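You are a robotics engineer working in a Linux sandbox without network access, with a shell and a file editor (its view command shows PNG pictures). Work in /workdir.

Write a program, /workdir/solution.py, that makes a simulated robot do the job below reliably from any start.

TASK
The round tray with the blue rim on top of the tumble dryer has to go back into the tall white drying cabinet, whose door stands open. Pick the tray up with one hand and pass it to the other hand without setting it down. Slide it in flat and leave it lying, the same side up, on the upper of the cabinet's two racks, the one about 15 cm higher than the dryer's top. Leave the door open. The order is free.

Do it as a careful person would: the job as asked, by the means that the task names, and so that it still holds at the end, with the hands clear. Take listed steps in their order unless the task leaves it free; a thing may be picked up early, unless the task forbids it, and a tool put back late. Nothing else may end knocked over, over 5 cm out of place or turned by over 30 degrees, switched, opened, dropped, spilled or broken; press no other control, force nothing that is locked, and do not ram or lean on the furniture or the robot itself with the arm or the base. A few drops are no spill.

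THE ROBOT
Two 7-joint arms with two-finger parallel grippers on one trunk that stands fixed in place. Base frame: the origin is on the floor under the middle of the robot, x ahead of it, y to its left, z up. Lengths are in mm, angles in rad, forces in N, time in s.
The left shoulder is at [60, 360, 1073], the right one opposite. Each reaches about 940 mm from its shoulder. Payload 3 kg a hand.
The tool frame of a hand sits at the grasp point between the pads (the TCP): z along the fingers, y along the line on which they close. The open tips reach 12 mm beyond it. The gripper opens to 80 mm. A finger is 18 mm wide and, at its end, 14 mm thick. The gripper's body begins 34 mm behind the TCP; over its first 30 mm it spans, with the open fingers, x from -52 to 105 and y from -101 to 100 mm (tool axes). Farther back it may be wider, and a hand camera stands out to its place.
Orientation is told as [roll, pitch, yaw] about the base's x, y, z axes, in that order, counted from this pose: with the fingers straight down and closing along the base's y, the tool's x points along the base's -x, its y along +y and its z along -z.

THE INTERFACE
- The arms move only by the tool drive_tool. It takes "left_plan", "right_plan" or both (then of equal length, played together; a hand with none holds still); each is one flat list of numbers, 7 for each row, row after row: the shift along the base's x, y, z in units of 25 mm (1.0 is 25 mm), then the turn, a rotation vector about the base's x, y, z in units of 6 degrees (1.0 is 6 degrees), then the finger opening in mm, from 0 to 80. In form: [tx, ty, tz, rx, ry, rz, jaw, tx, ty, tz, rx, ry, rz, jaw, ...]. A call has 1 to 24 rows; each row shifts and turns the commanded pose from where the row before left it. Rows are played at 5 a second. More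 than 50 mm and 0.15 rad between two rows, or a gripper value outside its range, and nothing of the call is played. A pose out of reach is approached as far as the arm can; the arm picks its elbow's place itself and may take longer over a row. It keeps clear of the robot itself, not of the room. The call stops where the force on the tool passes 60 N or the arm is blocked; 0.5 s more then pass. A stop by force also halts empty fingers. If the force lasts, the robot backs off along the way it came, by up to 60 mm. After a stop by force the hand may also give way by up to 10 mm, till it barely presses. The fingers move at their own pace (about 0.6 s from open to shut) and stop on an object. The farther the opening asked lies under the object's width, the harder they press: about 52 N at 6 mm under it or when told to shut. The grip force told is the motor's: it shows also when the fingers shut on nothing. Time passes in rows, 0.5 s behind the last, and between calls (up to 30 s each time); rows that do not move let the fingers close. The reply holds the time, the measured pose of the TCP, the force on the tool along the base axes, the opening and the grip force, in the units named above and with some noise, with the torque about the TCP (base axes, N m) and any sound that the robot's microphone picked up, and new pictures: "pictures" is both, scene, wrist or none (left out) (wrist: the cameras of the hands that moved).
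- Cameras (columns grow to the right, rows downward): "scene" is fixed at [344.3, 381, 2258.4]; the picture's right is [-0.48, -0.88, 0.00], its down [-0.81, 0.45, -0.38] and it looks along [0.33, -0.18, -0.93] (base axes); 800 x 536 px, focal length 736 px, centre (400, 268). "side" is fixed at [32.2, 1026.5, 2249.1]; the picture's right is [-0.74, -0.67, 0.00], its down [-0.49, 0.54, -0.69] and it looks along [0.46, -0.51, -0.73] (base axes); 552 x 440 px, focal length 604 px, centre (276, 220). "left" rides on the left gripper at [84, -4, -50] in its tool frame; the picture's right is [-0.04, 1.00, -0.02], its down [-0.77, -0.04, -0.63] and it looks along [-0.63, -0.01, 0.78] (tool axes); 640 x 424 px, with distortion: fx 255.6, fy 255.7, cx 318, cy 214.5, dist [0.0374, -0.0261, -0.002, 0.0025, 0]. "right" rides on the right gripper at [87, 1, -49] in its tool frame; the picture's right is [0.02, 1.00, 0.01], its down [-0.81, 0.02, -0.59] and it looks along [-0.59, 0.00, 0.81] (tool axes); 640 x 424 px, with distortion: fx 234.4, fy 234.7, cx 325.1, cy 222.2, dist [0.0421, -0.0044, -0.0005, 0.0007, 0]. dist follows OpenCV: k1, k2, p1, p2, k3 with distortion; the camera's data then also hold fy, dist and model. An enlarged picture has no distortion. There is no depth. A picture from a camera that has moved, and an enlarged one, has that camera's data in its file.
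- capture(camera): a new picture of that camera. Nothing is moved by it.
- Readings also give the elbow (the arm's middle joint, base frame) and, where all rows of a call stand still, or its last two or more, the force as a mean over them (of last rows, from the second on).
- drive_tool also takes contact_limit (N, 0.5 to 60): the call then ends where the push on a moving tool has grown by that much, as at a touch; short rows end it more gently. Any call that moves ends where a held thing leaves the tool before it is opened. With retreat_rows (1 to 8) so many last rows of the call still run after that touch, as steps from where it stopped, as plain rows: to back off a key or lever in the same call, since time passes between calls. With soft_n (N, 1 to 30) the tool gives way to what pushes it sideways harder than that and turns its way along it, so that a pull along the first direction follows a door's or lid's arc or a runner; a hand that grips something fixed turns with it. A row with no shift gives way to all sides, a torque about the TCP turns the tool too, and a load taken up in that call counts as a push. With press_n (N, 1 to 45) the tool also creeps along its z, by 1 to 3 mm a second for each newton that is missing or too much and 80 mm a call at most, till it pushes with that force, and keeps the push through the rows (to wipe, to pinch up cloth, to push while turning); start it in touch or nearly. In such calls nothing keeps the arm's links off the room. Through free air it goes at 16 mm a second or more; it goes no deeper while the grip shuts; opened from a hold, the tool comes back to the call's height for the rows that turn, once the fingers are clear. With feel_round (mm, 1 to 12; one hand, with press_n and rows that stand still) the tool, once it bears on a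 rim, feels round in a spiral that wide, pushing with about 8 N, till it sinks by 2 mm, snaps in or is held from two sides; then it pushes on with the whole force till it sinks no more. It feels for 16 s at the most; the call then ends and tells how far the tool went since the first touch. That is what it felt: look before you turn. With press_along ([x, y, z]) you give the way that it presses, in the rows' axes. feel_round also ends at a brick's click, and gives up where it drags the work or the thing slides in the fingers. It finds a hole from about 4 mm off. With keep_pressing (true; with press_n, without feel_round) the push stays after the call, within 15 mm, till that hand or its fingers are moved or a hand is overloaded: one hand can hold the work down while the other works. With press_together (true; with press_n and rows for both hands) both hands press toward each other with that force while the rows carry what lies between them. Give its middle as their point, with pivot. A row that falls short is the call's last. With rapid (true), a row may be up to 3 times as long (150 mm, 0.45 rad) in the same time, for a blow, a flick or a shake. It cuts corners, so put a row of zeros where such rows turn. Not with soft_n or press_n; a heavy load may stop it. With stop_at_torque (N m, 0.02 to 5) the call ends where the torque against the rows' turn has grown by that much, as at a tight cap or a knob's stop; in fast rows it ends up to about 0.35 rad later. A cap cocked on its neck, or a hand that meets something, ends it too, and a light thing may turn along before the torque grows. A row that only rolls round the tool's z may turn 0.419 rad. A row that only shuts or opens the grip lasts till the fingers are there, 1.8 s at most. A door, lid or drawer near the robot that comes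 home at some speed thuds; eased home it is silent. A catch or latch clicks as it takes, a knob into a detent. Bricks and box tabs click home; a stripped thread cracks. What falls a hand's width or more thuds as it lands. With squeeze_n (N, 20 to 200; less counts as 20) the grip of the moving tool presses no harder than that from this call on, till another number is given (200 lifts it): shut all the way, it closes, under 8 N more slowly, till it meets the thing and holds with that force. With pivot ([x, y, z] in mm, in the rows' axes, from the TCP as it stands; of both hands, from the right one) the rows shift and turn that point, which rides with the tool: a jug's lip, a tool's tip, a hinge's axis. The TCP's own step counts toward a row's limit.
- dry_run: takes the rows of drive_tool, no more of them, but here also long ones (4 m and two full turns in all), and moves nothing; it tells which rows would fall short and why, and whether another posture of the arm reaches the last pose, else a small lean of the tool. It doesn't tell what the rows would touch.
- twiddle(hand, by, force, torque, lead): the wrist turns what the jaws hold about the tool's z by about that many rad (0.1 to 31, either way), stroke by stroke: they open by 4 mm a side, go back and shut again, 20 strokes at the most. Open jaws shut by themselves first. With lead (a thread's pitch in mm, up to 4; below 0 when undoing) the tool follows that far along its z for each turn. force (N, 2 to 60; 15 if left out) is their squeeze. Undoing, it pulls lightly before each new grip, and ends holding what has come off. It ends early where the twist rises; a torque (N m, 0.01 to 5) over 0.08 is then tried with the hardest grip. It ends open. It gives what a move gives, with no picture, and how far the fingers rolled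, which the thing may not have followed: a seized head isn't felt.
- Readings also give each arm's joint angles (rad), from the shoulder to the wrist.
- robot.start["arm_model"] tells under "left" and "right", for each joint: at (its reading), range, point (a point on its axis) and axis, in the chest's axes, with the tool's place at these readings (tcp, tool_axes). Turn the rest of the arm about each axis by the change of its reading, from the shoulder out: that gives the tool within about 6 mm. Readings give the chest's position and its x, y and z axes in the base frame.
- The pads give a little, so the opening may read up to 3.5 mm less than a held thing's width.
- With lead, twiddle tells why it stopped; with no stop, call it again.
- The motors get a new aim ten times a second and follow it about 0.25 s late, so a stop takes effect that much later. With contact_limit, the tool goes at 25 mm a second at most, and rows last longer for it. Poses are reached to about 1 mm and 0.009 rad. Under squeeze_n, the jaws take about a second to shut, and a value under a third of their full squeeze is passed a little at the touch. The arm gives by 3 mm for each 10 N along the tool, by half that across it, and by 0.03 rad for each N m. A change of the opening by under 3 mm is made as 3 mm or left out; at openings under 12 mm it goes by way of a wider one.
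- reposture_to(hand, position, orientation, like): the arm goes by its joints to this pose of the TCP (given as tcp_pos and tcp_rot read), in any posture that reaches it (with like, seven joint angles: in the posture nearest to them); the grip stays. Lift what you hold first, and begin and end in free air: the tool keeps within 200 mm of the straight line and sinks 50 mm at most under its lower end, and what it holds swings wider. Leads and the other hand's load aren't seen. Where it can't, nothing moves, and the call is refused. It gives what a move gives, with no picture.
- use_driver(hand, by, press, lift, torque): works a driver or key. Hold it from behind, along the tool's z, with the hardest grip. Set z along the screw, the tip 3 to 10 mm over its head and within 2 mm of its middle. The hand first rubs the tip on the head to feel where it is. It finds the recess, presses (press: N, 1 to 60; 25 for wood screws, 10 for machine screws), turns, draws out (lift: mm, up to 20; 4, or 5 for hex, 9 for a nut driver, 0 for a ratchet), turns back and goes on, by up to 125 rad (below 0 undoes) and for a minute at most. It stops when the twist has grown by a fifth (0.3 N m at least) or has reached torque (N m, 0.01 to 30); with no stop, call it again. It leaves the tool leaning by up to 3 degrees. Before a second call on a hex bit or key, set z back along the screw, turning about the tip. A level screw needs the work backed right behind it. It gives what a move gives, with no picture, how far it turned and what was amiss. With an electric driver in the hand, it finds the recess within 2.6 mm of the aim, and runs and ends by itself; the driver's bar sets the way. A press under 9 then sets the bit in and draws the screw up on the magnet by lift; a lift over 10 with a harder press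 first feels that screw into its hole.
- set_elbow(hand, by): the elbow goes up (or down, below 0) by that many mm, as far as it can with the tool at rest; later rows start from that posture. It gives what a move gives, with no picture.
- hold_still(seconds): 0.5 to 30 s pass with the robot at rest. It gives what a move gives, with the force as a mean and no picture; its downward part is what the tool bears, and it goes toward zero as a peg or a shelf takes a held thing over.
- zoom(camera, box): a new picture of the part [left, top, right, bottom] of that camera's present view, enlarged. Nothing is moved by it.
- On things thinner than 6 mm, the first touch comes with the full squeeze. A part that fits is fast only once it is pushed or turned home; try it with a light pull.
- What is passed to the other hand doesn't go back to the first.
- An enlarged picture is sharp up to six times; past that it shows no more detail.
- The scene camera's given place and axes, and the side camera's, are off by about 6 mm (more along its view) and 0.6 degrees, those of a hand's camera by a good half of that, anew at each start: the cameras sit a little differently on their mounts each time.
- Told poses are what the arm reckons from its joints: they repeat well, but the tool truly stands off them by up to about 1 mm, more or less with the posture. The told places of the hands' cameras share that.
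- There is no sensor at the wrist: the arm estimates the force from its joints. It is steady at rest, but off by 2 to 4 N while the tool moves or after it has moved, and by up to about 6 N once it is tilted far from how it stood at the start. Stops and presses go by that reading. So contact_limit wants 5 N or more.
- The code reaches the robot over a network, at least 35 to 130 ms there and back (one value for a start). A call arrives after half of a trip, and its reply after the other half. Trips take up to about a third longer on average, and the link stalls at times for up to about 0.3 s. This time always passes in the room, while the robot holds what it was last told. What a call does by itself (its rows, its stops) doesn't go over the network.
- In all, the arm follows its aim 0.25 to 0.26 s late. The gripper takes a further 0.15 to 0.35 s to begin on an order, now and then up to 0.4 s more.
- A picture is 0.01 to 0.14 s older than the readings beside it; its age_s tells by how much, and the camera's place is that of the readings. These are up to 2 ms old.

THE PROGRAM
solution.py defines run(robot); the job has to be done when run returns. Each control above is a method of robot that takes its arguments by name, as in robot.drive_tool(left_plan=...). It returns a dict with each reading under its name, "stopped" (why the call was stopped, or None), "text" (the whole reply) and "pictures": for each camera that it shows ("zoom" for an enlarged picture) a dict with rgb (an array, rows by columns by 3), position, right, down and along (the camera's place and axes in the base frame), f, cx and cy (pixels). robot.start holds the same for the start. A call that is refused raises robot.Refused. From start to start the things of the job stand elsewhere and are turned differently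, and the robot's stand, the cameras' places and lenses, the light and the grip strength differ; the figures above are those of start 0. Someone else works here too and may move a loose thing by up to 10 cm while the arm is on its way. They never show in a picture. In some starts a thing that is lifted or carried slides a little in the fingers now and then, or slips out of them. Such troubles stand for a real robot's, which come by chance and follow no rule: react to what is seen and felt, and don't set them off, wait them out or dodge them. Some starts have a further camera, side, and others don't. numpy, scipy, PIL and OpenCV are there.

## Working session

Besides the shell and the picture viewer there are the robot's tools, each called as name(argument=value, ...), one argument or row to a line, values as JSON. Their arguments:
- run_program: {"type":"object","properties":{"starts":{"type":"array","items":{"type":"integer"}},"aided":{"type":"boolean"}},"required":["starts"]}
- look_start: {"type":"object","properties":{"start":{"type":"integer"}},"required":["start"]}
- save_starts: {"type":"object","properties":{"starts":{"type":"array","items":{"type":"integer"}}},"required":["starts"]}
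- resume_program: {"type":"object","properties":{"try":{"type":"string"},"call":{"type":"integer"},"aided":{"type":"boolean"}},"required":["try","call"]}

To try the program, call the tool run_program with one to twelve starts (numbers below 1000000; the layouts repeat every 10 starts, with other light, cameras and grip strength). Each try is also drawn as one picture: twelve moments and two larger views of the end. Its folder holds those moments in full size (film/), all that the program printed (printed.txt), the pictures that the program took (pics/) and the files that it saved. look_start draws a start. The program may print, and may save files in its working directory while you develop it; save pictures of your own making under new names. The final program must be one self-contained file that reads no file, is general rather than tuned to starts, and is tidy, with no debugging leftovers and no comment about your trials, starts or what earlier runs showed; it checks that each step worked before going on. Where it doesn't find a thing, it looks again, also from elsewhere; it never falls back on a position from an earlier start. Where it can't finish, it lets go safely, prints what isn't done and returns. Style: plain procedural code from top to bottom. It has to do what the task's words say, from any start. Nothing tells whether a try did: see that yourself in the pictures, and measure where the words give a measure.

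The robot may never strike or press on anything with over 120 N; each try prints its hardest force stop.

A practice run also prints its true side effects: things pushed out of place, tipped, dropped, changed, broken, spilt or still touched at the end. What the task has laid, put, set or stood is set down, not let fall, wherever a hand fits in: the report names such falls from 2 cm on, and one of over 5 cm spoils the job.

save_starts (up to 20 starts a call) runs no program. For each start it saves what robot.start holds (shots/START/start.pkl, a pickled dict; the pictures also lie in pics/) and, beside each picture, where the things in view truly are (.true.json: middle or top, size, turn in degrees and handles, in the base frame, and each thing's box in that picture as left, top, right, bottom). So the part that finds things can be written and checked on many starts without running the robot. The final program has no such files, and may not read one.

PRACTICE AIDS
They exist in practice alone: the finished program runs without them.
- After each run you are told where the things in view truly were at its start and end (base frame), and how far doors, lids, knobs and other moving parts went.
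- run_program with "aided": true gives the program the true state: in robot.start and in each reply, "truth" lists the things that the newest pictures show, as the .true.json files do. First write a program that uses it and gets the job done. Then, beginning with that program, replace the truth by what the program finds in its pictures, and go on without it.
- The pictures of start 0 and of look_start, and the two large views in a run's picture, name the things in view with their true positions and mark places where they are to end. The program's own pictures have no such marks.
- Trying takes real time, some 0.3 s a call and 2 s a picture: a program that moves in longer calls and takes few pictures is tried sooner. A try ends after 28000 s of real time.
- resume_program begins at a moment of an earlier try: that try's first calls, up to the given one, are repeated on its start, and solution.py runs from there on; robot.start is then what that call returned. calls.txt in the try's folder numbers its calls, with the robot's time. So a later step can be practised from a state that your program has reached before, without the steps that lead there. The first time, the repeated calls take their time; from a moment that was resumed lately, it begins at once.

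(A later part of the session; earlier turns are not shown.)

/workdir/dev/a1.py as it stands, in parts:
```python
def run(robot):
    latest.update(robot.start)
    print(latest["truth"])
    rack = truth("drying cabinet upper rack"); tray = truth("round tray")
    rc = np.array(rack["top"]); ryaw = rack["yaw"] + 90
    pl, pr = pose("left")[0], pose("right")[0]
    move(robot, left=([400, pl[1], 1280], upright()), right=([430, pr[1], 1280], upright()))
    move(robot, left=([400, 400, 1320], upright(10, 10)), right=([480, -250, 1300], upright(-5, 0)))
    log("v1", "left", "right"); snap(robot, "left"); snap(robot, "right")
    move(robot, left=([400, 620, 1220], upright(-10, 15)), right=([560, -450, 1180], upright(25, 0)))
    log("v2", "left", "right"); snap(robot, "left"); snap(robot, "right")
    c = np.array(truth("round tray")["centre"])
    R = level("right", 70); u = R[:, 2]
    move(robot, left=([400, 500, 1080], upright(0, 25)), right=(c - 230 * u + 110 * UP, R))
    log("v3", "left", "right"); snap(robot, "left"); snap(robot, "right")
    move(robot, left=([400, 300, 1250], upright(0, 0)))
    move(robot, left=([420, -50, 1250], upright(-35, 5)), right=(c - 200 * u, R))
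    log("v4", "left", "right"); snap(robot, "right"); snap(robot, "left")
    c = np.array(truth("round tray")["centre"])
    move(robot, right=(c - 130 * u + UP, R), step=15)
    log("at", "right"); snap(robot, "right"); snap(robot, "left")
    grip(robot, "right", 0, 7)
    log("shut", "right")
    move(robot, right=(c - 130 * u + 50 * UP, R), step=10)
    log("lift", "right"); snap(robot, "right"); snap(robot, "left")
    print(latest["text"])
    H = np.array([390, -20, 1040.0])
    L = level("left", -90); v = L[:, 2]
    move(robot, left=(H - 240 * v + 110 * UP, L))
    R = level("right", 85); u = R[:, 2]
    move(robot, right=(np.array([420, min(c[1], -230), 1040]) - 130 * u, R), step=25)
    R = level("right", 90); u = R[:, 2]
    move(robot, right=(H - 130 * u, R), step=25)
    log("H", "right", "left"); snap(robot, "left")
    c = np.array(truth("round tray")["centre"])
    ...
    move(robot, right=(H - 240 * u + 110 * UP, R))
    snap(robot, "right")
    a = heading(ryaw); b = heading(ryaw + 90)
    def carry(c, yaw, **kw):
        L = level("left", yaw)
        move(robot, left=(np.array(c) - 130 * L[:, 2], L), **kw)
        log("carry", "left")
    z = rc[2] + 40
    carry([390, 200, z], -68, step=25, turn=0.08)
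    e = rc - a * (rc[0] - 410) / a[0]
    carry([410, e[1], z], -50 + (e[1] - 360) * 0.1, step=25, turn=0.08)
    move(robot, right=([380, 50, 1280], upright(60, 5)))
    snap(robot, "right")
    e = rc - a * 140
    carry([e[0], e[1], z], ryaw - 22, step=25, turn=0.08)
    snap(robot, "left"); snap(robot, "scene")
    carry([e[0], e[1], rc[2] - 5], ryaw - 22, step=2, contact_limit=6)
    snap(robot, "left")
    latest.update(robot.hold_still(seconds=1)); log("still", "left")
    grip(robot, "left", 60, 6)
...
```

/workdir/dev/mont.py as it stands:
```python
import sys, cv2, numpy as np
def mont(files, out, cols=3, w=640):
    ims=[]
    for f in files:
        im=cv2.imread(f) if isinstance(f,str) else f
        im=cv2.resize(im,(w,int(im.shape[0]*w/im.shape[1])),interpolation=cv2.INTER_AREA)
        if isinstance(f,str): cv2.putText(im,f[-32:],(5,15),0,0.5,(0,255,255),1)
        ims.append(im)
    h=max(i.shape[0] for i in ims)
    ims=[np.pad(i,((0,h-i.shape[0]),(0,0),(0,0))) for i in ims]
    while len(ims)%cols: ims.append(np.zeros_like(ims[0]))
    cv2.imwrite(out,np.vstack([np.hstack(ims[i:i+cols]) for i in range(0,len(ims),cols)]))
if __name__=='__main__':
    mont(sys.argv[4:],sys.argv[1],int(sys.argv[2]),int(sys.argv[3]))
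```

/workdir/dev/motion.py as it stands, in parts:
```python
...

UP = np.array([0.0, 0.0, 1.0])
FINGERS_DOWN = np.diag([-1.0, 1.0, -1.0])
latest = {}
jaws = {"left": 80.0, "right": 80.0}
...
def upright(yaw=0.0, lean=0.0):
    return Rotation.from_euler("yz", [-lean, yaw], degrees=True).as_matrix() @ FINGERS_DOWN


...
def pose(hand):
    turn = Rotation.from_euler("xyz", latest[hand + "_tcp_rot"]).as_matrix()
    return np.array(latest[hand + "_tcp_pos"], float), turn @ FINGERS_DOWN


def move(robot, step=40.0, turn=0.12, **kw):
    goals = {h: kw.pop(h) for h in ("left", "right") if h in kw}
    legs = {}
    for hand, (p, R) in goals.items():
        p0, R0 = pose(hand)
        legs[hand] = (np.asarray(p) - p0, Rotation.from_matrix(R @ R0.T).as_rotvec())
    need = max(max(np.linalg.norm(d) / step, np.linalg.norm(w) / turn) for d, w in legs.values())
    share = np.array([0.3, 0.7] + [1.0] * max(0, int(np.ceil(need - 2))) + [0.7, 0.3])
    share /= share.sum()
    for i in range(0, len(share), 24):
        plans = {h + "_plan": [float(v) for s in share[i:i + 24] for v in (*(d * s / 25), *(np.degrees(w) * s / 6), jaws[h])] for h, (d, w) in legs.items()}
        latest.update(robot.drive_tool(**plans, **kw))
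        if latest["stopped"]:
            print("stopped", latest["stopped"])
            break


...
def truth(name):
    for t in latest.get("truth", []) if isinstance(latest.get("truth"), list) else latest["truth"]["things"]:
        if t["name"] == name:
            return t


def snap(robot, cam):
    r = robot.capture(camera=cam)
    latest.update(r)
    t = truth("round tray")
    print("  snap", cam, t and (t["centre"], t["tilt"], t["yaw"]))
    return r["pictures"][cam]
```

View /workdir/runs/002_start0/film.png

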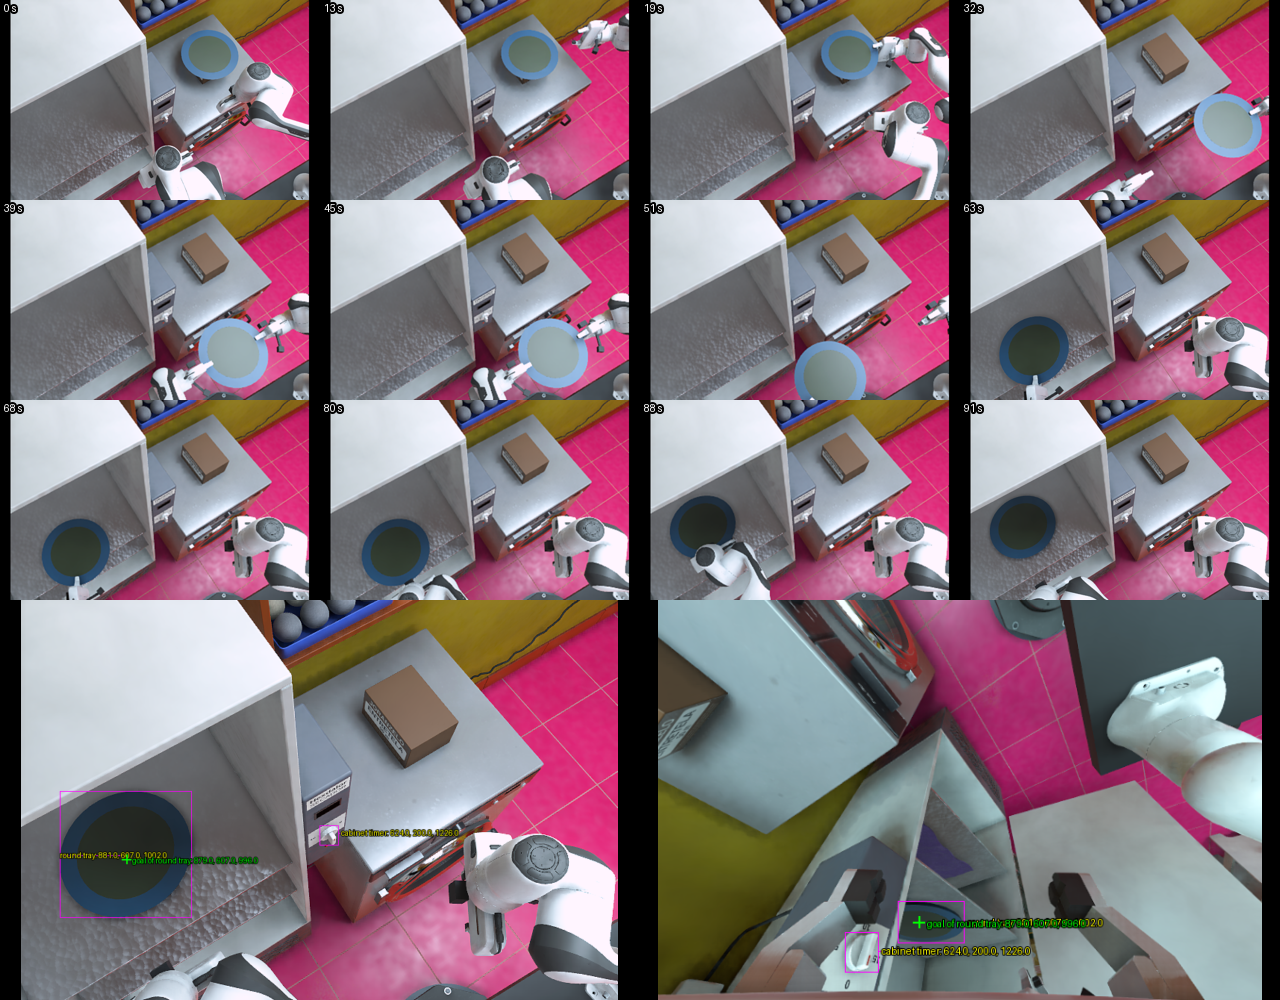

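```bash
cd /workdir/runs/002_start0 && ls . film; ls pics | grep png | tr '\n' ' '; head -c 5500 printed.txt | tail -c 4900
```

```text
.:
calls.txt
film
film.png
pics
printed.txt
solution.py

film:
00_0s.png
01_13s.png
02_19s.png
03_32s.png
04_39s.png
05_45s.png
06_51s.png
07_63s.png
08_68s.png
09_80s.png
10_88s.png
11_91s.png
000_left.png 000_right.png 000_scene.png 000_side.png 003_left.png 004_right.png 007_left.png 008_right.png 010_left.png 011_right.png 015_right.png 016_left.png 019_right.png 020_left.png 023_right.png 025_left.png 030_left.png 032_left.png 035_left.png 036_scene.png 040_left.png 043_right.png 049_right.png 051_left.png 052_scene.png 054_left.png 060_left.png 062_left.png 065_left.png 068_left.png 069_scene.png 071_left.png 0.05, 1.56, 0.09]
v1 3.8 right [480.0, -250.2, 1299.6] [-0.003, 0.007, -0.085] [-2.0, 0.7, -1.1] [-0.16, -0.31, 0.06] 80.0 0.1 [0.31, -0.35, -0.04, 1.85, -0.02, 1.65, 0.36]
  snap left ([895.0, -233.0, 972.0], 0, -33.0)
  snap right ([895.0, -233.0, 972.0], 0, -33.0)
v2 6.5 left [400.1, 620.0, 1220.3] [-0.003, -0.26, -0.175] [-0.2, 0.9, -0.1] [-0.08, -0.14, 0.03] 80.0 0.0 [-0.0, -0.64, -0.56, 2.25, -0.16, 1.25, -0.64]
v2 6.5 right [560.0, -449.6, 1179.9] [0.003, -0.004, 0.436] [-0.9, 0.5, 1.2] [0.0, -0.12, 0.08] 80.0 0.1 [0.22, -0.18, -0.37, 1.98, -0.06, 1.33, -0.56]
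  snap left ([895.0, -233.0, 972.0], 0, -33.0)
  snap right ([895.0, -233.0, 972.0], 0, -33.0)
v3 10.8 left [400.4, 500.0, 1079.8] [-0.002, -0.435, 0.005] [0.4, 3.2, -0.4] [-0.33, 0.15, -0.1] 80.0 0.0 [-0.1, -0.84, -0.37, 2.88, -0.17, 0.67, -0.3]
v3 10.8 right [816.4, -449.7, 1082.6] [1.565, 0.0, -0.349] [0.2, 1.8, -1.0] [-0.18, -0.23, 0.11] 80.0 0.1 [-0.26, 0.83, -0.22, 1.24, 1.68, 1.7, -0.48]
  snap left ([895.0, -233.0, 972.0], 0, -33.0)
  snap right ([895.0, -233.0, 972.0], 0, -33.0)
v4 16.3 left [419.9, -49.9, 1248.8] [0.002, -0.089, -0.612] [-0.6, 2.6, -0.1] [-0.39, -0.05, -0.06] 80.0 0.0 [0.35, -0.11, 0.48, 1.75, 0.03, 1.4, 0.21]
v4 16.3 right [826.3, -421.4, 972.2] [1.571, 0.0, -0.351] [0.4, 0.8, -0.5] [-0.22, -0.16, 0.11] 80.0 0.1 [-0.22, 1.0, -0.21, 1.21, 1.72, 1.66, -0.61]
  snap right ([895.0, -233.0, 972.0], 0, -33.0)
  snap left ([895.0, -233.0, 972.0], 0, -33.0)
at 18.5 right [850.7, -354.0, 973.3] [1.573, 0.0, -0.349] [-1.6, 1.4, -1.3] [-0.21, -0.21, -0.11] 80.0 0.1 [-0.15, 1.0, -0.16, 1.18, 1.75, 1.56, -0.6]
  snap right ([895.0, -233.0, 972.0], 0, -33.0)
  snap left ([895.0, -233.0, 972.0], 0, -33.0)
shut 21.4 right [850.7, -354.1, 973.1] [1.571, -0.001, -0.349] [-1.5, 1.6, -1.3] [-0.25, -0.21, -0.11] 12.0 52.0 [-0.15, 1.0, -0.16, 1.18, 1.75, 1.56, -0.61]
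lift 23.4 right [850.4, -355.3, 1022.1] [1.573, -0.001, -0.349] [1.5, 0.9, -4.0] [-0.28, -0.22, 0.19] 12.0 51.9 [-0.15, 0.92, -0.16, 1.22, 1.73, 1.55, -0.56]
  snap right ([894.0, -234.0, 1021.0], 0, -33.0)
  snap left ([894.0, -234.0, 1021.0], 0, -33.0)
taken
H 35.0 right [389.5, -150.1, 1040.4] [1.576, -0.005, -0.007] [0.4, -0.9, -3.0] [-0.47, -0.38, 0.08] 12.0 51.9 [0.04, -0.22, -0.03, 2.81, 1.59, 1.56, -1.03]
H 35.0 left [390.6, 220.3, 1150.1] [-1.571, -0.004, 0.001] [1.8, 0.4, -2.3] [-0.17, 0.69, -0.12] 80.0 0.0 [0.3, -0.56, -0.5, 2.77, 1.3, 1.5, -0.67]
  snap left ([390.0, -21.0, 1040.0], 0, -14.0)
  snap left ([390.0, -22.0, 1040.0], 0, -14.0)
at 39.0 right [389.4, -150.5, 1040.5] [1.576, -0.005, -0.007] [0.3, 0.4, -3.2] [-0.43, -0.33, 0.1] 12.0 52.1 [0.04, -0.22, -0.03, 2.81, 1.58, 1.56, -1.03]
at 39.0 left [390.3, 108.4, 1039.4] [-1.575, 0.007, -0.002] [0.4, 1.7, -2.6] [-0.5, 0.75, 0.13] 80.0 0.1 [0.53, -0.21, -0.38, 2.79, 1.67, 1.42, -1.03]
  snap left ([390.0, -21.0, 1040.0], 0, -14.0)
  snap scene ([390.0, -21.0, 1040.0], 0, -14.0)
both 41.9 right [389.5, -150.5, 1040.4] [1.574, -0.002, -0.007] [0.0, 0.6, -3.1] [-0.54, -0.23, 0.08] 12.0 52.3 [0.04, -0.22, -0.03, 2.81, 1.58, 1.56, -1.02]
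both 41.9 left [390.4, 108.4, 1039.5] [-1.574, 0.0, -0.002] [0.6, 1.5, -2.5] [-0.5, 0.61, 0.14] 12.0 51.9 [0.53, -0.21, -0.38, 2.79, 1.67, 1.42, -1.04]
passed 44.5 right [389.5, -150.0, 1040.6] [1.571, 0.0, -0.005] [0.7, 1.3, -1.1] [-0.2, -0.38, 0.14] 79.8 0.0 [0.04, -0.22, -0.02, 2.81, 1.58, 1.56, -1.02]
passed 44.5 left [390.4, 108.4, 1039.0] [-1.567, 0.003, -0.002] [0.9, 1.3, -3.1] [-0.24, 0.61, 0.06] 12.0 52.0 [0.53, -0.22, -0.37, 2.79, 1.67, 1.41, -1.03]
  snap left ([390.0, -21.0, 1038.0], 0, -14.0)
  snap right ([390.0, -21.0, 1038.0], 0, -14.0)
carry 51.1 left [340.6, 321.2, 1036.2] [-1.569, -0.003, 0.384] [1.3, 0.3, -2.7] [-0.13, 0.42, 0.08] 12.0 52.2 [-0.67, -0.45, -0.03, 3.03, 1.3, 1.72, -1.03]
carry 54.7 left [296.8, 635.8, 1035.6] [-1.576, 0.002, 1.072] [1.1, 0.5, -2.5] [-0.14, 0.52, -0.05] 12.0 51.9 [-1.0, -0.06, -0.47, 2.64, 1.22, 1.76, -1.04]
  snap right ([411.0, 574.0, 1036.0], 0, 48.0)
carry 62.5 left [615.9, 636.1, 1036.0] [-1.569, 0.004, 1.253] [-0.1, 1.0, -2.8] [-0.24, 0.42, -0.02] 12.0 51.9 [-0.65, 0.23, -0.06, 2.25, 2.02, 1.25, -0.98]
  snap left ([739.0, 596.0, 1035.0], 0, 58.0)
  snap scene ([739.0, 596.0, 1035.0], 0, 58.0)
stopped stopped in row 22 (left hand): the force on the tool changed by as much as was asked; the commanded pose now lies on the row's line, as far along as the tool got
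carry 67.6 left [615.7, 638.2, 1001.5] [-1.576, 0.0, 1.253] [0.7, 2.2, -2.1] [-0.28, 0.39, -0.06] 12.0 52.3 [-0.66, 0.31, -0.06, 2.24, 2.04, 1.3, -1.04]
  snap left ([739.0, 598.0, 1002.0], 0, 58.0)
still 69.4 left [615.7, 638.2, 1001.5] [-1.574, 0.0, 1.253] [0.9, 1.6, -1.0] [-0.2, 0.38, 0.01] 12.0 52.7 [-0.66, 0.31, -0.06, 2.24, 2.04, 1.3, -1.04]
open 72.2 left [615.6, 638.4, 1001.2] [-1.581, 0.002, 1.26] [1.1, 1.9, -2.4] [-0.03, 0.16, -0.19] 60.5 0.0 [-0.66, 0.31, -0.06
```

```bash
cd /workdir && P=runs/002_start0/pics; python3 dev/mont.py dev/m1.png 4 480 $P/{003_left,007_left,010_left,004_right,008_right,011_right,015_right,019_right,020_left,030_left,032_left,035_left,043_right,049_right,051_left,054_left,062_left,065_left,068_left,071_left}.png; sed -n 1,3p runs/002_start0/calls.txt | cut -c1-300
```

```text
1 1.8 s drive_tool
2 3.8 s drive_tool
3 4.0 s capture
```

View /workdir/dev/m1.png

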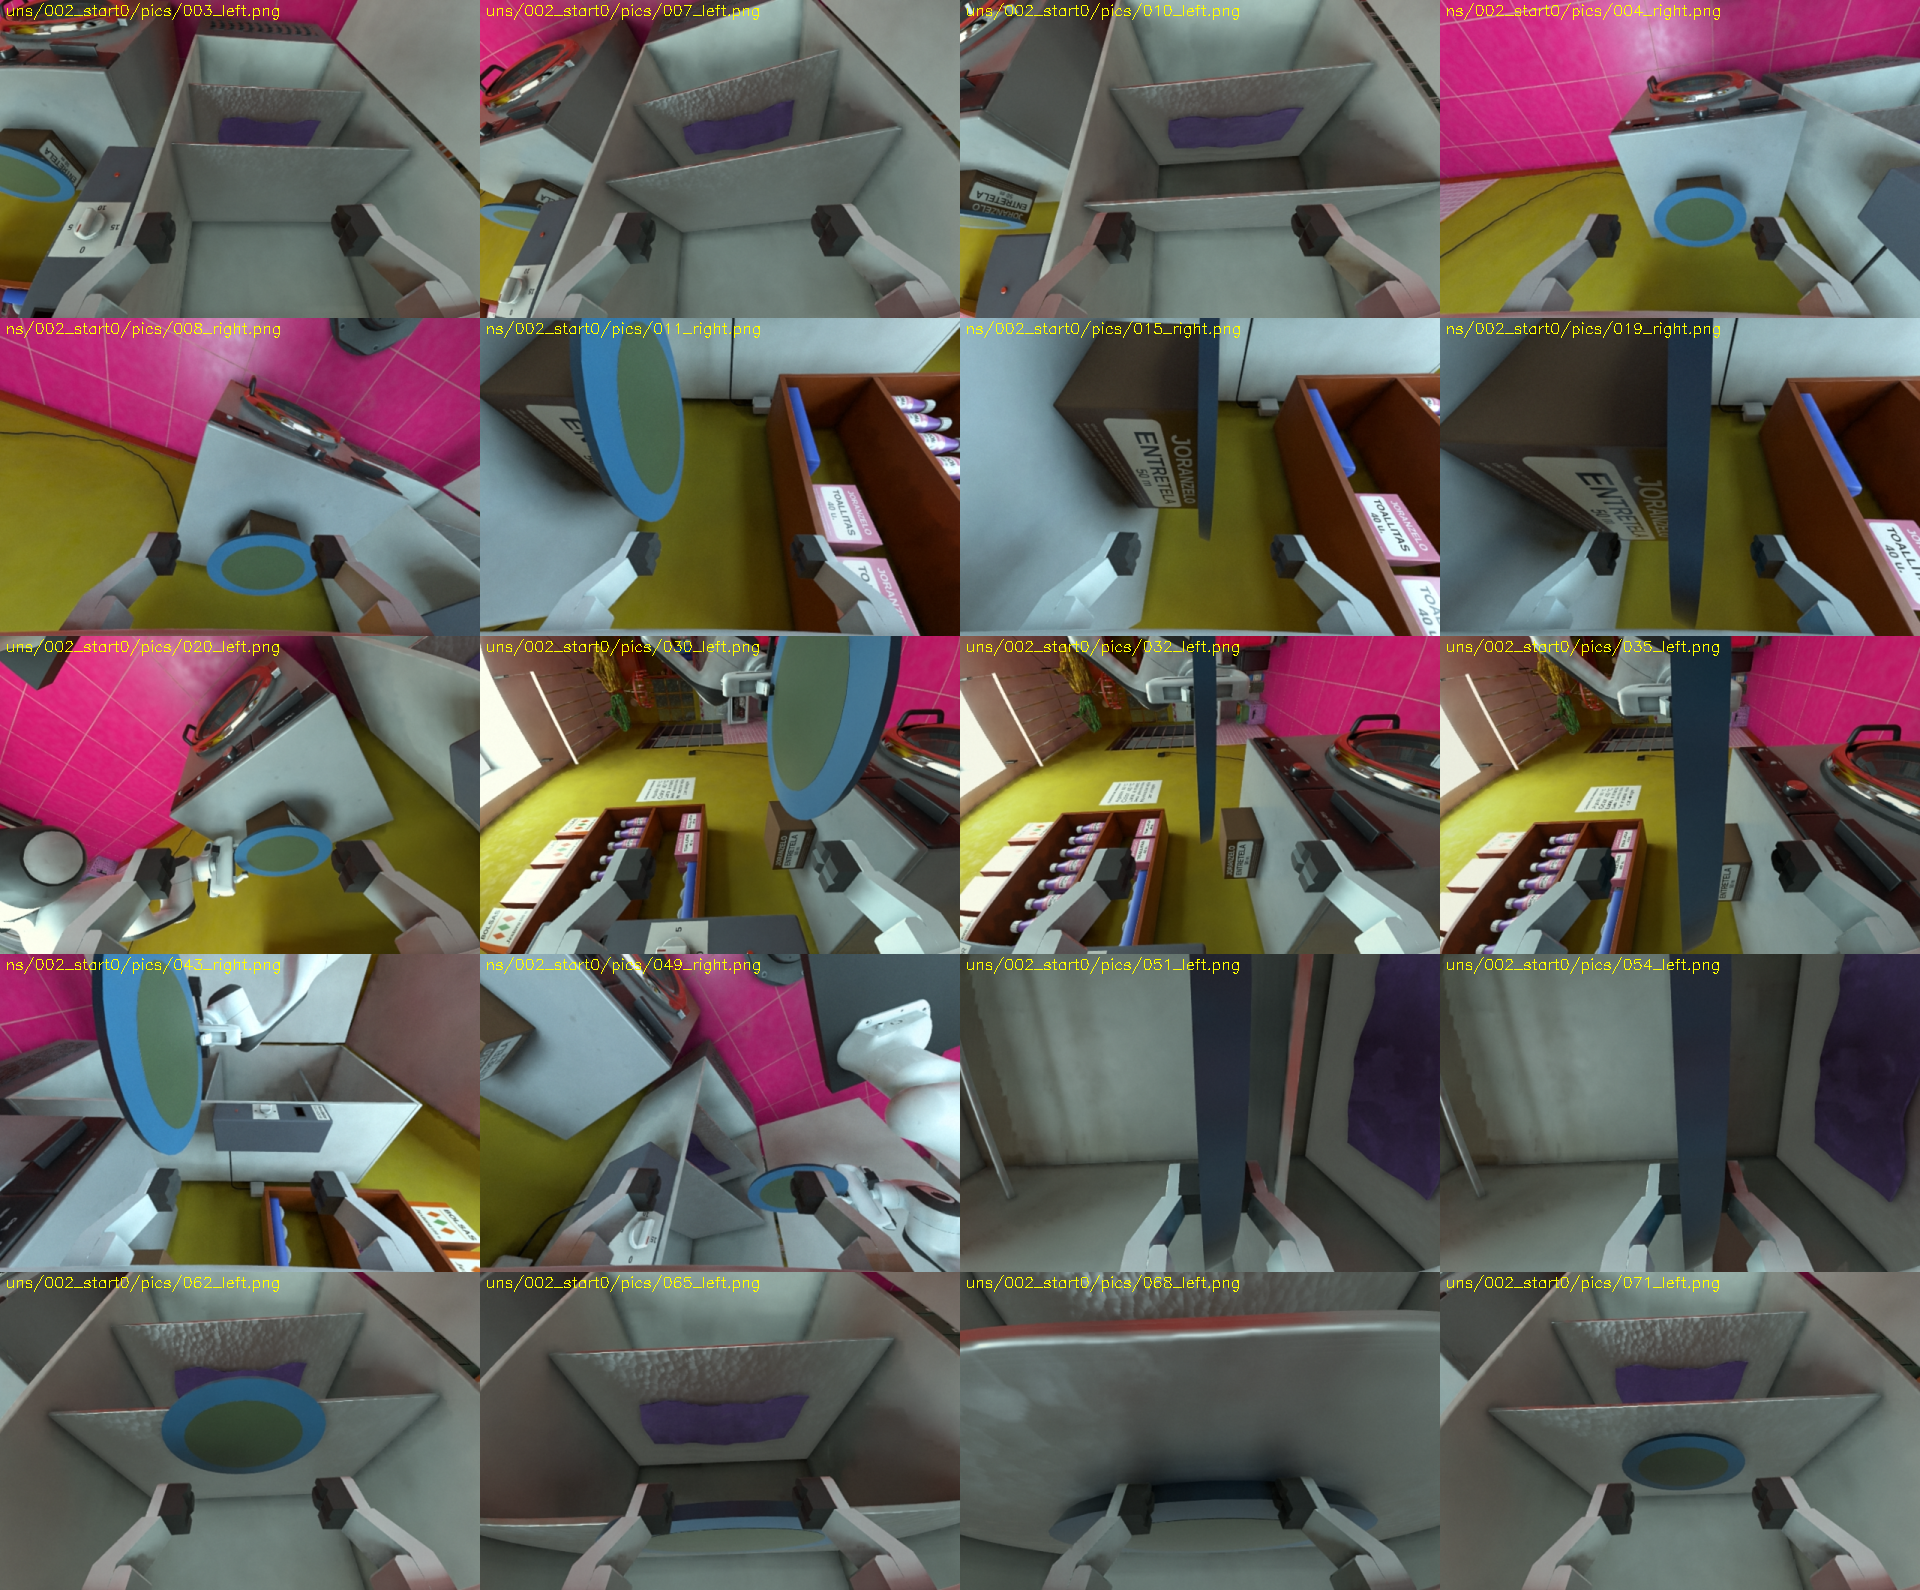

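```bash
cd /workdir && python3 - <<'E'
s=open('dev/motion.py').read()
s=s.replace('UP = np.array','''import builtins
def print(*a):
    with open("log.txt","a") as f: builtins.print(*a,file=f)
UP = np.array''',1)
s=s.replace('''        if latest["stopped"]:''','''        t = truth("round tray")
        if t:
            print("    mv", latest["clock"], t["centre"], t["tilt"], t["yaw"], *[(h, np.round(pose(h)[1].T @ (t["centre"] - pose(h)[0])).tolist(), latest[h + "_grip_width"]) for h in jaws if jaws[h] == 0])
        if "sound" in latest["text"] or "hear" in latest["text"]: print("SOUND", latest["text"])
        if latest["stopped"]:''')
open('dev/motion.py','w').write(s)
a=open('dev/a1.py').read()
a=a.replace('upright(-5, 0)','upright(-5, 10)').replace('right=([560, -450, 1180], upright(25, 0))','right=([500, -480, 1180], upright(25, 15))').replace('upright(-35, 5)','upright(-35, 15)').replace('upright(60, 5)','upright(70, 20)').replace('upright(0, 25)','upright(0, 28)').replace('[400, 500, 1080]','[400, 500, 1100]').replace('    print(latest["text"])\n','').replace('[390, 200, z], -68','[400, 200, z], -74')
a=a.replace('''    rack = truth("drying cabinet upper rack"); tray = truth("round tray")
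''','''    rack = truth("drying cabinet upper rack"); tray = truth("round tray")
''')
open('dev/a1.py','w').write(a)
E
cat dev/motion.py dev/a1.py > solution.py
```

```text
(no output)
```

run_program(
  starts=[1,2,3,4,5,6,7,8,9,10,11,12],
  aided=true,
)

```text
start 1: the program ran to its end; ended at 87 s after 58 calls; force stops 0; side effects: none; picture: runs/003_start1/film.png
truly, at the start (base frame, mm): round tray middle [748.0, -379.0, 977.0], turned 141.0 degrees; drying cabinet upper rack top [875.0, 561.0, 1001.0], turned -89.0 degrees; cabinet timer middle [602.0, 164.0, 1231.0], turned to 0.0 degrees (shut 0.0, open 270.0); fusing tape box middle [758.0, -372.0, 911.0], turned -179.0 degrees
truly, at the end (base frame, mm): round tray middle [878.0, 563.0, 1007.0], turned -128.0 degrees; drying cabinet upper rack top [875.0, 561.0, 1001.0], turned -89.0 degrees; cabinet timer middle [602.0, 164.0, 1231.0], turned to 0.0 degrees (shut 0.0, open 270.0)
truly, parts that move: cabinet timer turns from 0 (shut) to 270 (open) degrees: 0 at the start, 0 to 0 on the way, 0 at the end; drying cabinet door turns from 0 (shut) to 100 (open) degrees: 100 at the start, 100 to 100 on the way, 100 at the end; tumble dryer start button slides from 0 (shut) to 2 (open) mm: -0 at the start, -0 to -0 on the way, -0 at the end; tumble dryer power button slides from 0 (shut) to 2 (open) mm: -0 at the start, -0 to -0 on the way, -0 at the end; tumble dryer program dial turns from 0 (shut) to 315 (open) degrees: -0 at the start, -0 to -0 on the way, -0 at the end; tumble dryer water tank slides from 0 (shut) to 200 (open) mm: 0 at the start, 0 to 0 on the way, 0 at the end

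start 2: the program ran to its end; ended at 92 s after 58 calls; force stops 0; side effects: none; picture: runs/003_start2/film.png
truly, at the start (base frame, mm): round tray middle [905.0, -363.0, 977.0], turned -4.0 degrees; drying cabinet upper rack top [868.0, 455.0, 1001.0], turned -88.0 degrees; cabinet timer middle [597.0, 57.0, 1231.0], turned to 0.0 degrees (shut 0.0, open 270.0)
truly, at the end (base frame, mm): round tray middle [870.0, 456.0, 1007.0], turned 89.0 degrees; drying cabinet upper rack top [868.0, 455.0, 1001.0], turned -88.0 degrees; cabinet timer middle [597.0, 57.0, 1231.0], turned to 0.0 degrees (shut 0.0, open 270.0)
truly, parts that move: cabinet timer turns from 0 (shut) to 270 (open) degrees: 0 at the start, 0 to 0 on the way, 0 at the end; drying cabinet door turns from 0 (shut) to 100 (open) degrees: 100 at the start, 100 to 100 on the way, 100 at the end; tumble dryer program dial turns from 0 (shut) to 315 (open) degrees: -0 at the start, -0 to -0 on the way, -0 at the end; tumble dryer start button slides from 0 (shut) to 2 (open) mm: -0 at the start, -0 to -0 on the way, -0 at the end; tumble dryer power button slides from 0 (shut) to 2 (open) mm: -0 at the start, -0 to -0 on the way, -0 at the end; tumble dryer water tank slides from 0 (shut) to 200 (open) mm: 0 at the start, 0 to 0 on the way, 0 at the end

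start 3: the program ran to its end; ended at 88 s after 58 calls; force stops 0; side effects: none; picture: runs/003_start3/film.png
truly, at the start (base frame, mm): round tray middle [791.0, -383.0, 973.0], turned -104.0 degrees; drying cabinet upper rack top [930.0, 502.0, 997.0], turned -90.0 degrees; cabinet timer middle [652.0, 110.0, 1227.0], turned to 0.0 degrees (shut 0.0, open 270.0); fusing tape box middle [799.0, -376.0, 907.0], turned -180.0 degrees
truly, at the end (base frame, mm): round tray middle [932.0, 502.0, 1003.0], turned -17.0 degrees; drying cabinet upper rack top [930.0, 502.0, 997.0], turned -90.0 degrees; cabinet timer middle [652.0, 110.0, 1227.0], turned to 0.0 degrees (shut 0.0, open 270.0)
truly, parts that move: cabinet timer turns from 0 (shut) to 270 (open) degrees: 0 at the start, 0 to 0 on the way, 0 at the end; drying cabinet door turns from 0 (shut) to 100 (open) degrees: 100 at the start, 100 to 100 on the way, 100 at the end; tumble dryer power button slides from 0 (shut) to 2 (open) mm: -0 at the start, -0 to -0 on the way, -0 at the end; tumble dryer start button slides from 0 (shut) to 2 (open) mm: -0 at the start, -0 to -0 on the way, -0 at the end; tumble dryer program dial turns from 0 (shut) to 315 (open) degrees: -0 at the start, -0 to -0 on the way, -0 at the end; tumble dryer water tank slides from 0 (shut) to 200 (open) mm: 0 at the start, 0 to 0 on the way, 0 at the end

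start 4: the program ran to its end; ended at 87 s after 58 calls; force stops 0; side effects: none; picture: runs/003_start4/film.png
truly, at the start (base frame, mm): round tray middle [847.0, -401.0, 974.0], turned 38.0 degrees; drying cabinet upper rack top [944.0, 438.0, 998.0], turned -92.0 degrees; cabinet timer middle [652.0, 56.0, 1228.0], turned to 0.0 degrees (shut 0.0, open 270.0)
truly, at the end (base frame, mm): round tray middle [945.0, 437.0, 1004.0], turned 124.0 degrees; drying cabinet upper rack top [944.0, 438.0, 998.0], turned -92.0 degrees; cabinet timer middle [652.0, 56.0, 1228.0], turned to 0.0 degrees (shut 0.0, open 270.0)
truly, parts that move: cabinet timer turns from 0 (shut) to 270 (open) degrees: 0 at the start, 0 to 0 on the way, 0 at the end; drying cabinet door turns from 0 (shut) to 100 (open) degrees: 100 at the start, 100 to 100 on the way, 100 at the end; tumble dryer program dial turns from 0 (shut) to 315 (open) degrees: -0 at the start, -0 to -0 on the way, -0 at the end; tumble dryer start button slides from 0 (shut) to 2 (open) mm: -0 at the start, -0 to -0 on the way, -0 at the end; tumble dryer power button slides from 0 (shut) to 2 (open) mm: -0 at the start, -0 to -0 on the way, -0 at the end; tumble dryer water tank slides from 0 (shut) to 200 (open) mm: 0 at the start, 0 to 0 on the way, 0 at the end

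start 5: the program ran to its end; ended at 87 s after 58 calls; force stops 0; side effects: none; picture: runs/003_start5/film.png
truly, at the start (base frame, mm): round tray middle [763.0, -279.0, 980.0], turned 161.0 degrees; drying cabinet upper rack top [877.0, 595.0, 1004.0], turned -88.0 degrees; cabinet timer middle [612.0, 193.0, 1234.0], turned to 0.0 degrees (shut 0.0, open 270.0); fusing tape box middle [776.0, -285.0, 914.0], turned -178.0 degrees; felt dryer ball middle [1053.0, -165.0, 1306.0], turned -177.0 degrees; dryer sheets box middle [1053.0, -323.0, 1327.0], turned -86.0 degrees; tumble dryer program dial middle [569.0, -214.0, 781.0], turned to -0.0 degrees (shut 0.0, open 315.0); dryer ball tray middle [1083.0, -58.0, 1292.0], turned -87.0 degrees
truly, at the end (base frame, mm): round tray middle [879.0, 599.0, 1010.0], turned -107.0 degrees; drying cabinet upper rack top [877.0, 595.0, 1004.0], turned -88.0 degrees; cabinet timer middle [612.0, 193.0, 1234.0], turned to 0.0 degrees (shut 0.0, open 270.0)
truly, parts that move: cabinet timer turns from 0 (shut) to 270 (open) degrees: 0 at the start, 0 to 0 on the way, 0 at the end; tumble dryer program dial turns from 0 (shut) to 315 (open) degrees: -0 at the start, -0 to -0 on the way, -0 at the end; drying cabinet door turns from 0 (shut) to 100 (open) degrees: 100 at the start, 100 to 100 on the way, 100 at the end; tumble dryer start button slides from 0 (shut) to 2 (open) mm: -0 at the start, -0 to -0 on the way, -0 at the end; tumble dryer power button slides from 0 (shut) to 2 (open) mm: -0 at the start, -0 to -0 on the way, -0 at the end; tumble dryer water tank slides from 0 (shut) to 200 (open) mm: 0 at the start, 0 to 0 on the way, 0 at the end

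start 6: the program ran to its end; ended at 87 s after 58 calls; force stops 0; side effects: none; picture: runs/003_start6/film.png
truly, at the start (base frame, mm): round tray middle [729.0, -234.0, 971.0], turned 152.0 degrees; drying cabinet upper rack top [911.0, 555.0, 995.0], turned -91.0 degrees; cabinet timer middle [620.0, 172.0, 1225.0], turned to 0.0 degrees (shut 0.0, open 270.0); fusing tape box middle [754.0, -232.0, 905.0], turned 179.0 degrees; tumble dryer program dial middle [549.0, -232.0, 772.0], turned to -0.0 degrees (shut 0.0, open 315.0); tumble dryer water tank middle [636.0, -51.0, 764.0], slid to 0.0 (shut 0.0, open 200.0)
truly, at the end (base frame, mm): round tray middle [913.0, 552.0, 1001.0], turned -123.0 degrees; drying cabinet upper rack top [911.0, 555.0, 995.0], turned -91.0 degrees; cabinet timer middle [620.0, 172.0, 1225.0], turned to 0.0 degrees (shut 0.0, open 270.0)
truly, parts that move: cabinet timer turns from 0 (shut) to 270 (open) degrees: 0 at the start, 0 to 0 on the way, 0 at the end; tumble dryer program dial turns from 0 (shut) to 315 (open) degrees: -0 at the start, -0 to -0 on the way, -0 at the end; tumble dryer water tank slides from 0 (shut) to 200 (open) mm: 0 at the start, 0 to 0 on the way, 0 at the end; drying cabinet door turns from 0 (shut) to 100 (open) degrees: 100 at the start, 100 to 100 on the way, 100 at the end; tumble dryer start button slides from 0 (shut) to 2 (open) mm: -0 at the start, -0 to -0 on the way, -0 at the end; tumble dryer power button slides from 0 (shut) to 2 (open) mm: -0 at the start, -0 to -0 on the way, -0 at the end

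start 7: the program crashed; ended at 0 s after 0 calls; force stops 0; side effects: none; picture: runs/003_start7/film.png
truly, at the start (base frame, mm): round tray middle [745.0, -296.0, 970.0], turned 45.0 degrees; cabinet timer middle [596.0, -10.0, 1224.0], turned to 0.0 degrees (shut 0.0, open 270.0)
truly, at the end (base frame, mm): round tray middle [745.0, -296.0, 970.0], turned 45.0 degrees; cabinet timer middle [596.0, -10.0, 1224.0], turned to 0.0 degrees (shut 0.0, open 270.0)
truly, parts that move: cabinet timer turns from 0 (shut) to 270 (open) degrees: 0 at the start, 0 to 0 on the way, 0 at the end
Traceback (most recent call last):
  File "solution.py", line 82, in run
    rc = np.array(rack["top"]); ryaw = rack["yaw"] + 90
                  ~~~~^^^^^^^
TypeError: 'NoneType' object is not subscriptable

start 8: the program ran to its end; ended at 87 s after 58 calls; force stops 0; side effects: none; picture: runs/003_start8/film.png
truly, at the start (base frame, mm): round tray middle [858.0, -185.0, 985.0], turned -44.0 degrees; drying cabinet upper rack top [835.0, 639.0, 1009.0], turned -84.0 degrees; cabinet timer middle [597.0, 221.0, 1239.0], turned to 0.0 degrees (shut 0.0, open 270.0)
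truly, at the end (base frame, mm): round tray middle [837.0, 639.0, 1015.0], turned 50.0 degrees; drying cabinet upper rack top [835.0, 639.0, 1009.0], turned -84.0 degrees; cabinet timer middle [597.0, 221.0, 1239.0], turned to 0.0 degrees (shut 0.0, open 270.0)
truly, parts that move: cabinet timer turns from 0 (shut) to 270 (open) degrees: 0 at the start, 0 to 0 on the way, 0 at the end; tumble dryer start button slides from 0 (shut) to 2 (open) mm: -0 at the start, -0 to -0 on the way, -0 at the end; drying cabinet door turns from 0 (shut) to 100 (open) degrees: 100 at the start, 100 to 100 on the way, 100 at the end; tumble dryer power button slides from 0 (shut) to 2 (open) mm: -0 at the start, -0 to -0 on the way, -0 at the end; tumble dryer program dial turns from 0 (shut) to 315 (open) degrees: -0 at the start, -0 to -0 on the way, -0 at the end; tumble dryer water tank slides from 0 (shut) to 200 (open) mm: 0 at the start, 0 to 0 on the way, 0 at the end

start 9: the program ran to its end; ended at 89 s after 58 calls; force stops 0; side effects: none; picture: runs/003_start9/film.png
truly, at the start (base frame, mm): round tray middle [683.0, -340.0, 973.0], turned 66.0 degrees; drying cabinet upper rack top [924.0, 487.0, 997.0], turned -89.0 degrees; cabinet timer middle [651.0, 91.0, 1227.0], turned to 0.0 degrees (shut 0.0, open 270.0); fusing tape box middle [698.0, -348.0, 907.0], turned -179.0 degrees
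truly, at the end (base frame, mm): round tray middle [927.0, 489.0, 1003.0], turned 155.0 degrees; drying cabinet upper rack top [924.0, 487.0, 997.0], turned -89.0 degrees; cabinet timer middle [651.0, 91.0, 1227.0], turned to 0.0 degrees (shut 0.0, open 270.0)
truly, parts that move: cabinet timer turns from 0 (shut) to 270 (open) degrees: 0 at the start, 0 to 0 on the way, 0 at the end; drying cabinet door turns from 0 (shut) to 100 (open) degrees: 100 at the start, 100 to 100 on the way, 100 at the end; tumble dryer power button slides from 0 (shut) to 2 (open) mm: -0 at the start, -0 to -0 on the way, -0 at the end; tumble dryer start button slides from 0 (shut) to 2 (open) mm: -0 at the start, -0 to -0 on the way, -0 at the end; tumble dryer program dial turns from 0 (shut) to 315 (open) degrees: -0 at the start, -0 to -0 on the way, -0 at the end; tumble dryer water tank slides from 0 (shut) to 200 (open) mm: 0 at the start, 0 to 0 on the way, 0 at the end

start 10: the program ran to its end; ended at 93 s after 58 calls; force stops 0; side effects: none; picture: runs/003_start10/film.png
truly, at the start (base frame, mm): round tray middle [895.0, -233.0, 972.0], turned -33.0 degrees; drying cabinet upper rack top [879.0, 607.0, 996.0], turned -86.0 degrees; cabinet timer middle [624.0, 200.0, 1226.0], turned to 0.0 degrees (shut 0.0, open 270.0)
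truly, at the end (base frame, mm): round tray middle [881.0, 608.0, 1002.0], turned 59.0 degrees; drying cabinet upper rack top [879.0, 607.0, 996.0], turned -86.0 degrees; cabinet timer middle [624.0, 200.0, 1226.0], turned to 0.0 degrees (shut 0.0, open 270.0)
truly, parts that move: cabinet timer turns from 0 (shut) to 270 (open) degrees: 0 at the start, 0 to 0 on the way, 0 at the end; drying cabinet door turns from 0 (shut) to 100 (open) degrees: 100 at the start, 100 to 100 on the way, 100 at the end; tumble dryer start button slides from 0 (shut) to 2 (open) mm: -0 at the start, -0 to -0 on the way, -0 at the end; tumble dryer power button slides from 0 (shut) to 2 (open) mm: -0 at the start, -0 to -0 on the way, -0 at the end; tumble dryer program dial turns from 0 (shut) to 315 (open) degrees: -0 at the start, -0 to -0 on the way, -0 at the end; tumble dryer water tank slides from 0 (shut) to 200 (open) mm: 0 at the start, 0 to 0 on the way, 0 at the end

start 11: the program ran to its end; ended at 89 s after 58 calls; force stops 0; side effects: none; picture: runs/003_start11/film.png
truly, at the start (base frame, mm): round tray middle [748.0, -379.0, 977.0], turned 141.0 degrees; drying cabinet upper rack top [875.0, 561.0, 1001.0], turned -89.0 degrees; cabinet timer middle [602.0, 164.0, 1231.0], turned to 0.0 degrees (shut 0.0, open 270.0); fusing tape box middle [758.0, -372.0, 911.0], turned -179.0 degrees; tumble dryer program dial middle [550.0, -242.0, 778.0], turned to -0.0 degrees (shut 0.0, open 315.0)
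truly, at the end (base frame, mm): round tray middle [878.0, 562.0, 1007.0], turned -127.0 degrees; drying cabinet upper rack top [875.0, 561.0, 1001.0], turned -89.0 degrees; cabinet timer middle [602.0, 164.0, 1231.0], turned to 0.0 degrees (shut 0.0, open 270.0)
truly, parts that move: cabinet timer turns from 0 (shut) to 270 (open) degrees: 0 at the start, 0 to 0 on the way, 0 at the end; tumble dryer program dial turns from 0 (shut) to 315 (open) degrees: -0 at the start, -0 to -0 on the way, -0 at the end; drying cabinet door turns from 0 (shut) to 100 (open) degrees: 100 at the start, 100 to 100 on the way, 100 at the end; tumble dryer start button slides from 0 (shut) to 2 (open) mm: -0 at the start, -0 to -0 on the way, -0 at the end; tumble dryer power button slides from 0 (shut) to 2 (open) mm: -0 at the start, -0 to -0 on the way, -0 at the end; tumble dryer water tank slides from 0 (shut) to 200 (open) mm: 0 at the start, 0 to 0 on the way, 0 at the end

start 12: the program ran to its end; ended at 88 s after 58 calls; force stops 0; side effects: none; picture: runs/003_start12/film.png
truly, at the start (base frame, mm): round tray middle [905.0, -363.0, 977.0], turned -4.0 degrees; drying cabinet upper rack top [868.0, 455.0, 1001.0], turned -88.0 degrees; cabinet timer middle [597.0, 57.0, 1231.0], turned to 0.0 degrees (shut 0.0, open 270.0); felt dryer ball middle [1032.0, -236.0, 1303.0], turned -178.0 degrees; felt dryer ball middle [1034.0, -306.0, 1303.0], turned -178.0 degrees; felt dryer ball middle [1030.0, -166.0, 1303.0], turned -178.0 degrees
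truly, at the end (base frame, mm): round tray middle [870.0, 457.0, 1007.0], turned 88.0 degrees; drying cabinet upper rack top [868.0, 455.0, 1001.0], turned -88.0 degrees; cabinet timer middle [597.0, 57.0, 1231.0], turned to 0.0 degrees (shut 0.0, open 270.0)
truly, parts that move: cabinet timer turns from 0 (shut) to 270 (open) degrees: 0 at the start, 0 to 0 on the way, 0 at the end; drying cabinet door turns from 0 (shut) to 100 (open) degrees: 100 at the start, 100 to 100 on the way, 100 at the end; tumble dryer power button slides from 0 (shut) to 2 (open) mm: -0 at the start, -0 to -0 on the way, -0 at the end; tumble dryer program dial turns from 0 (shut) to 315 (open) degrees: -0 at the start, -0 to -0 on the way, -0 at the end; tumble dryer start button slides from 0 (shut) to 2 (open) mm: -0 at the start, -0 to -0 on the way, -0 at the end; tumble dryer water tank slides from 0 (shut) to 200 (open) mm: 0 at the start, 0 to 0 on the way, 0 at the end
```

```bash
cd /workdir; grep -h -c SOUND runs/003_*/log.txt | tr '\n' ' '; for d in runs/003_*; do echo "$d: $(grep -o "('[a-z]*', \[[^]]*\]" $d/log.txt | sed 's/-0.0/0.0/g; s/\.0//g' | sort -u | tr -d "(' " | tr '\n' ' ')"; done; grep -h stopped runs/003_*/log.txt | cut -c1-90 | sed 's/row [0-9]*//' | sort | uniq -c
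```

```text
0 0 0 0 0 0 0 0 0 0 0 0 runs/003_start1: left,[-1,0,131] left,[-1,1,131] left,[0,0,132] left,[0,1,131] right,[-1,-1,130] right,[-1,0,130] right,[0,-1,130] 
runs/003_start10: left,[0,0,131] left,[0,1,131] right,[0,-1,130] right,[1,-1,129] right,[1,-1,130] 
runs/003_start11: left,[1,0,131] left,[1,0,132] left,[1,1,132] right,[-1,0,130] right,[-1,0,131] right,[-2,-1,131] right,[-2,0,130] 
runs/003_start12: left,[0,0,130] left,[0,1,129] left,[0,1,130] left,[1,1,129] left,[1,1,130] right,[-1,0,130] right,[0,-1,130] 
runs/003_start2: left,[2,0,133] left,[3,-1,133] left,[3,0,133] left,[3,1,133] right,[0,-1,133] right,[0,0,133] right,[0,0,134] right,[1,-1,133] right,[1,0,133] 
runs/003_start3: left,[0,0,131] left,[0,0,132] left,[0,1,132] left,[1,0,132] right,[-1,-1,130] right,[-1,-1,131] right,[0,-1,130] right,[0,0,130] 
runs/003_start4: left,[0,0,129] left,[1,0,129] left,[1,1,128] left,[1,1,129] right,[0,-1,129] right,[0,-1,130] right,[0,-2,129] 
runs/003_start5: left,[-1,0,129] left,[-2,0,129] left,[-2,1,129] left,[-2,1,130] right,[0,-1,128] right,[0,0,130] right,[1,-1,129] 
runs/003_start6: left,[0,0,131] left,[1,0,130] left,[1,0,131] left,[1,1,130] left,[1,1,131] right,[-1,-1,130] right,[0,0,129] right,[0,0,130] 
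runs/003_start7: 
runs/003_start8: left,[1,0,129] left,[1,1,129] left,[1,1,130] left,[2,1,130] right,[0,-1,129] right,[0,-1,130] right,[1,0,130] 
runs/003_start9: left,[0,0,131] left,[0,0,132] left,[0,1,131] right,[0,-1,131] right,[0,0,131] right,[1,0,131] 
     11 stopped stopped in  (left hand): the force on the tool changed by as much as was ask
```

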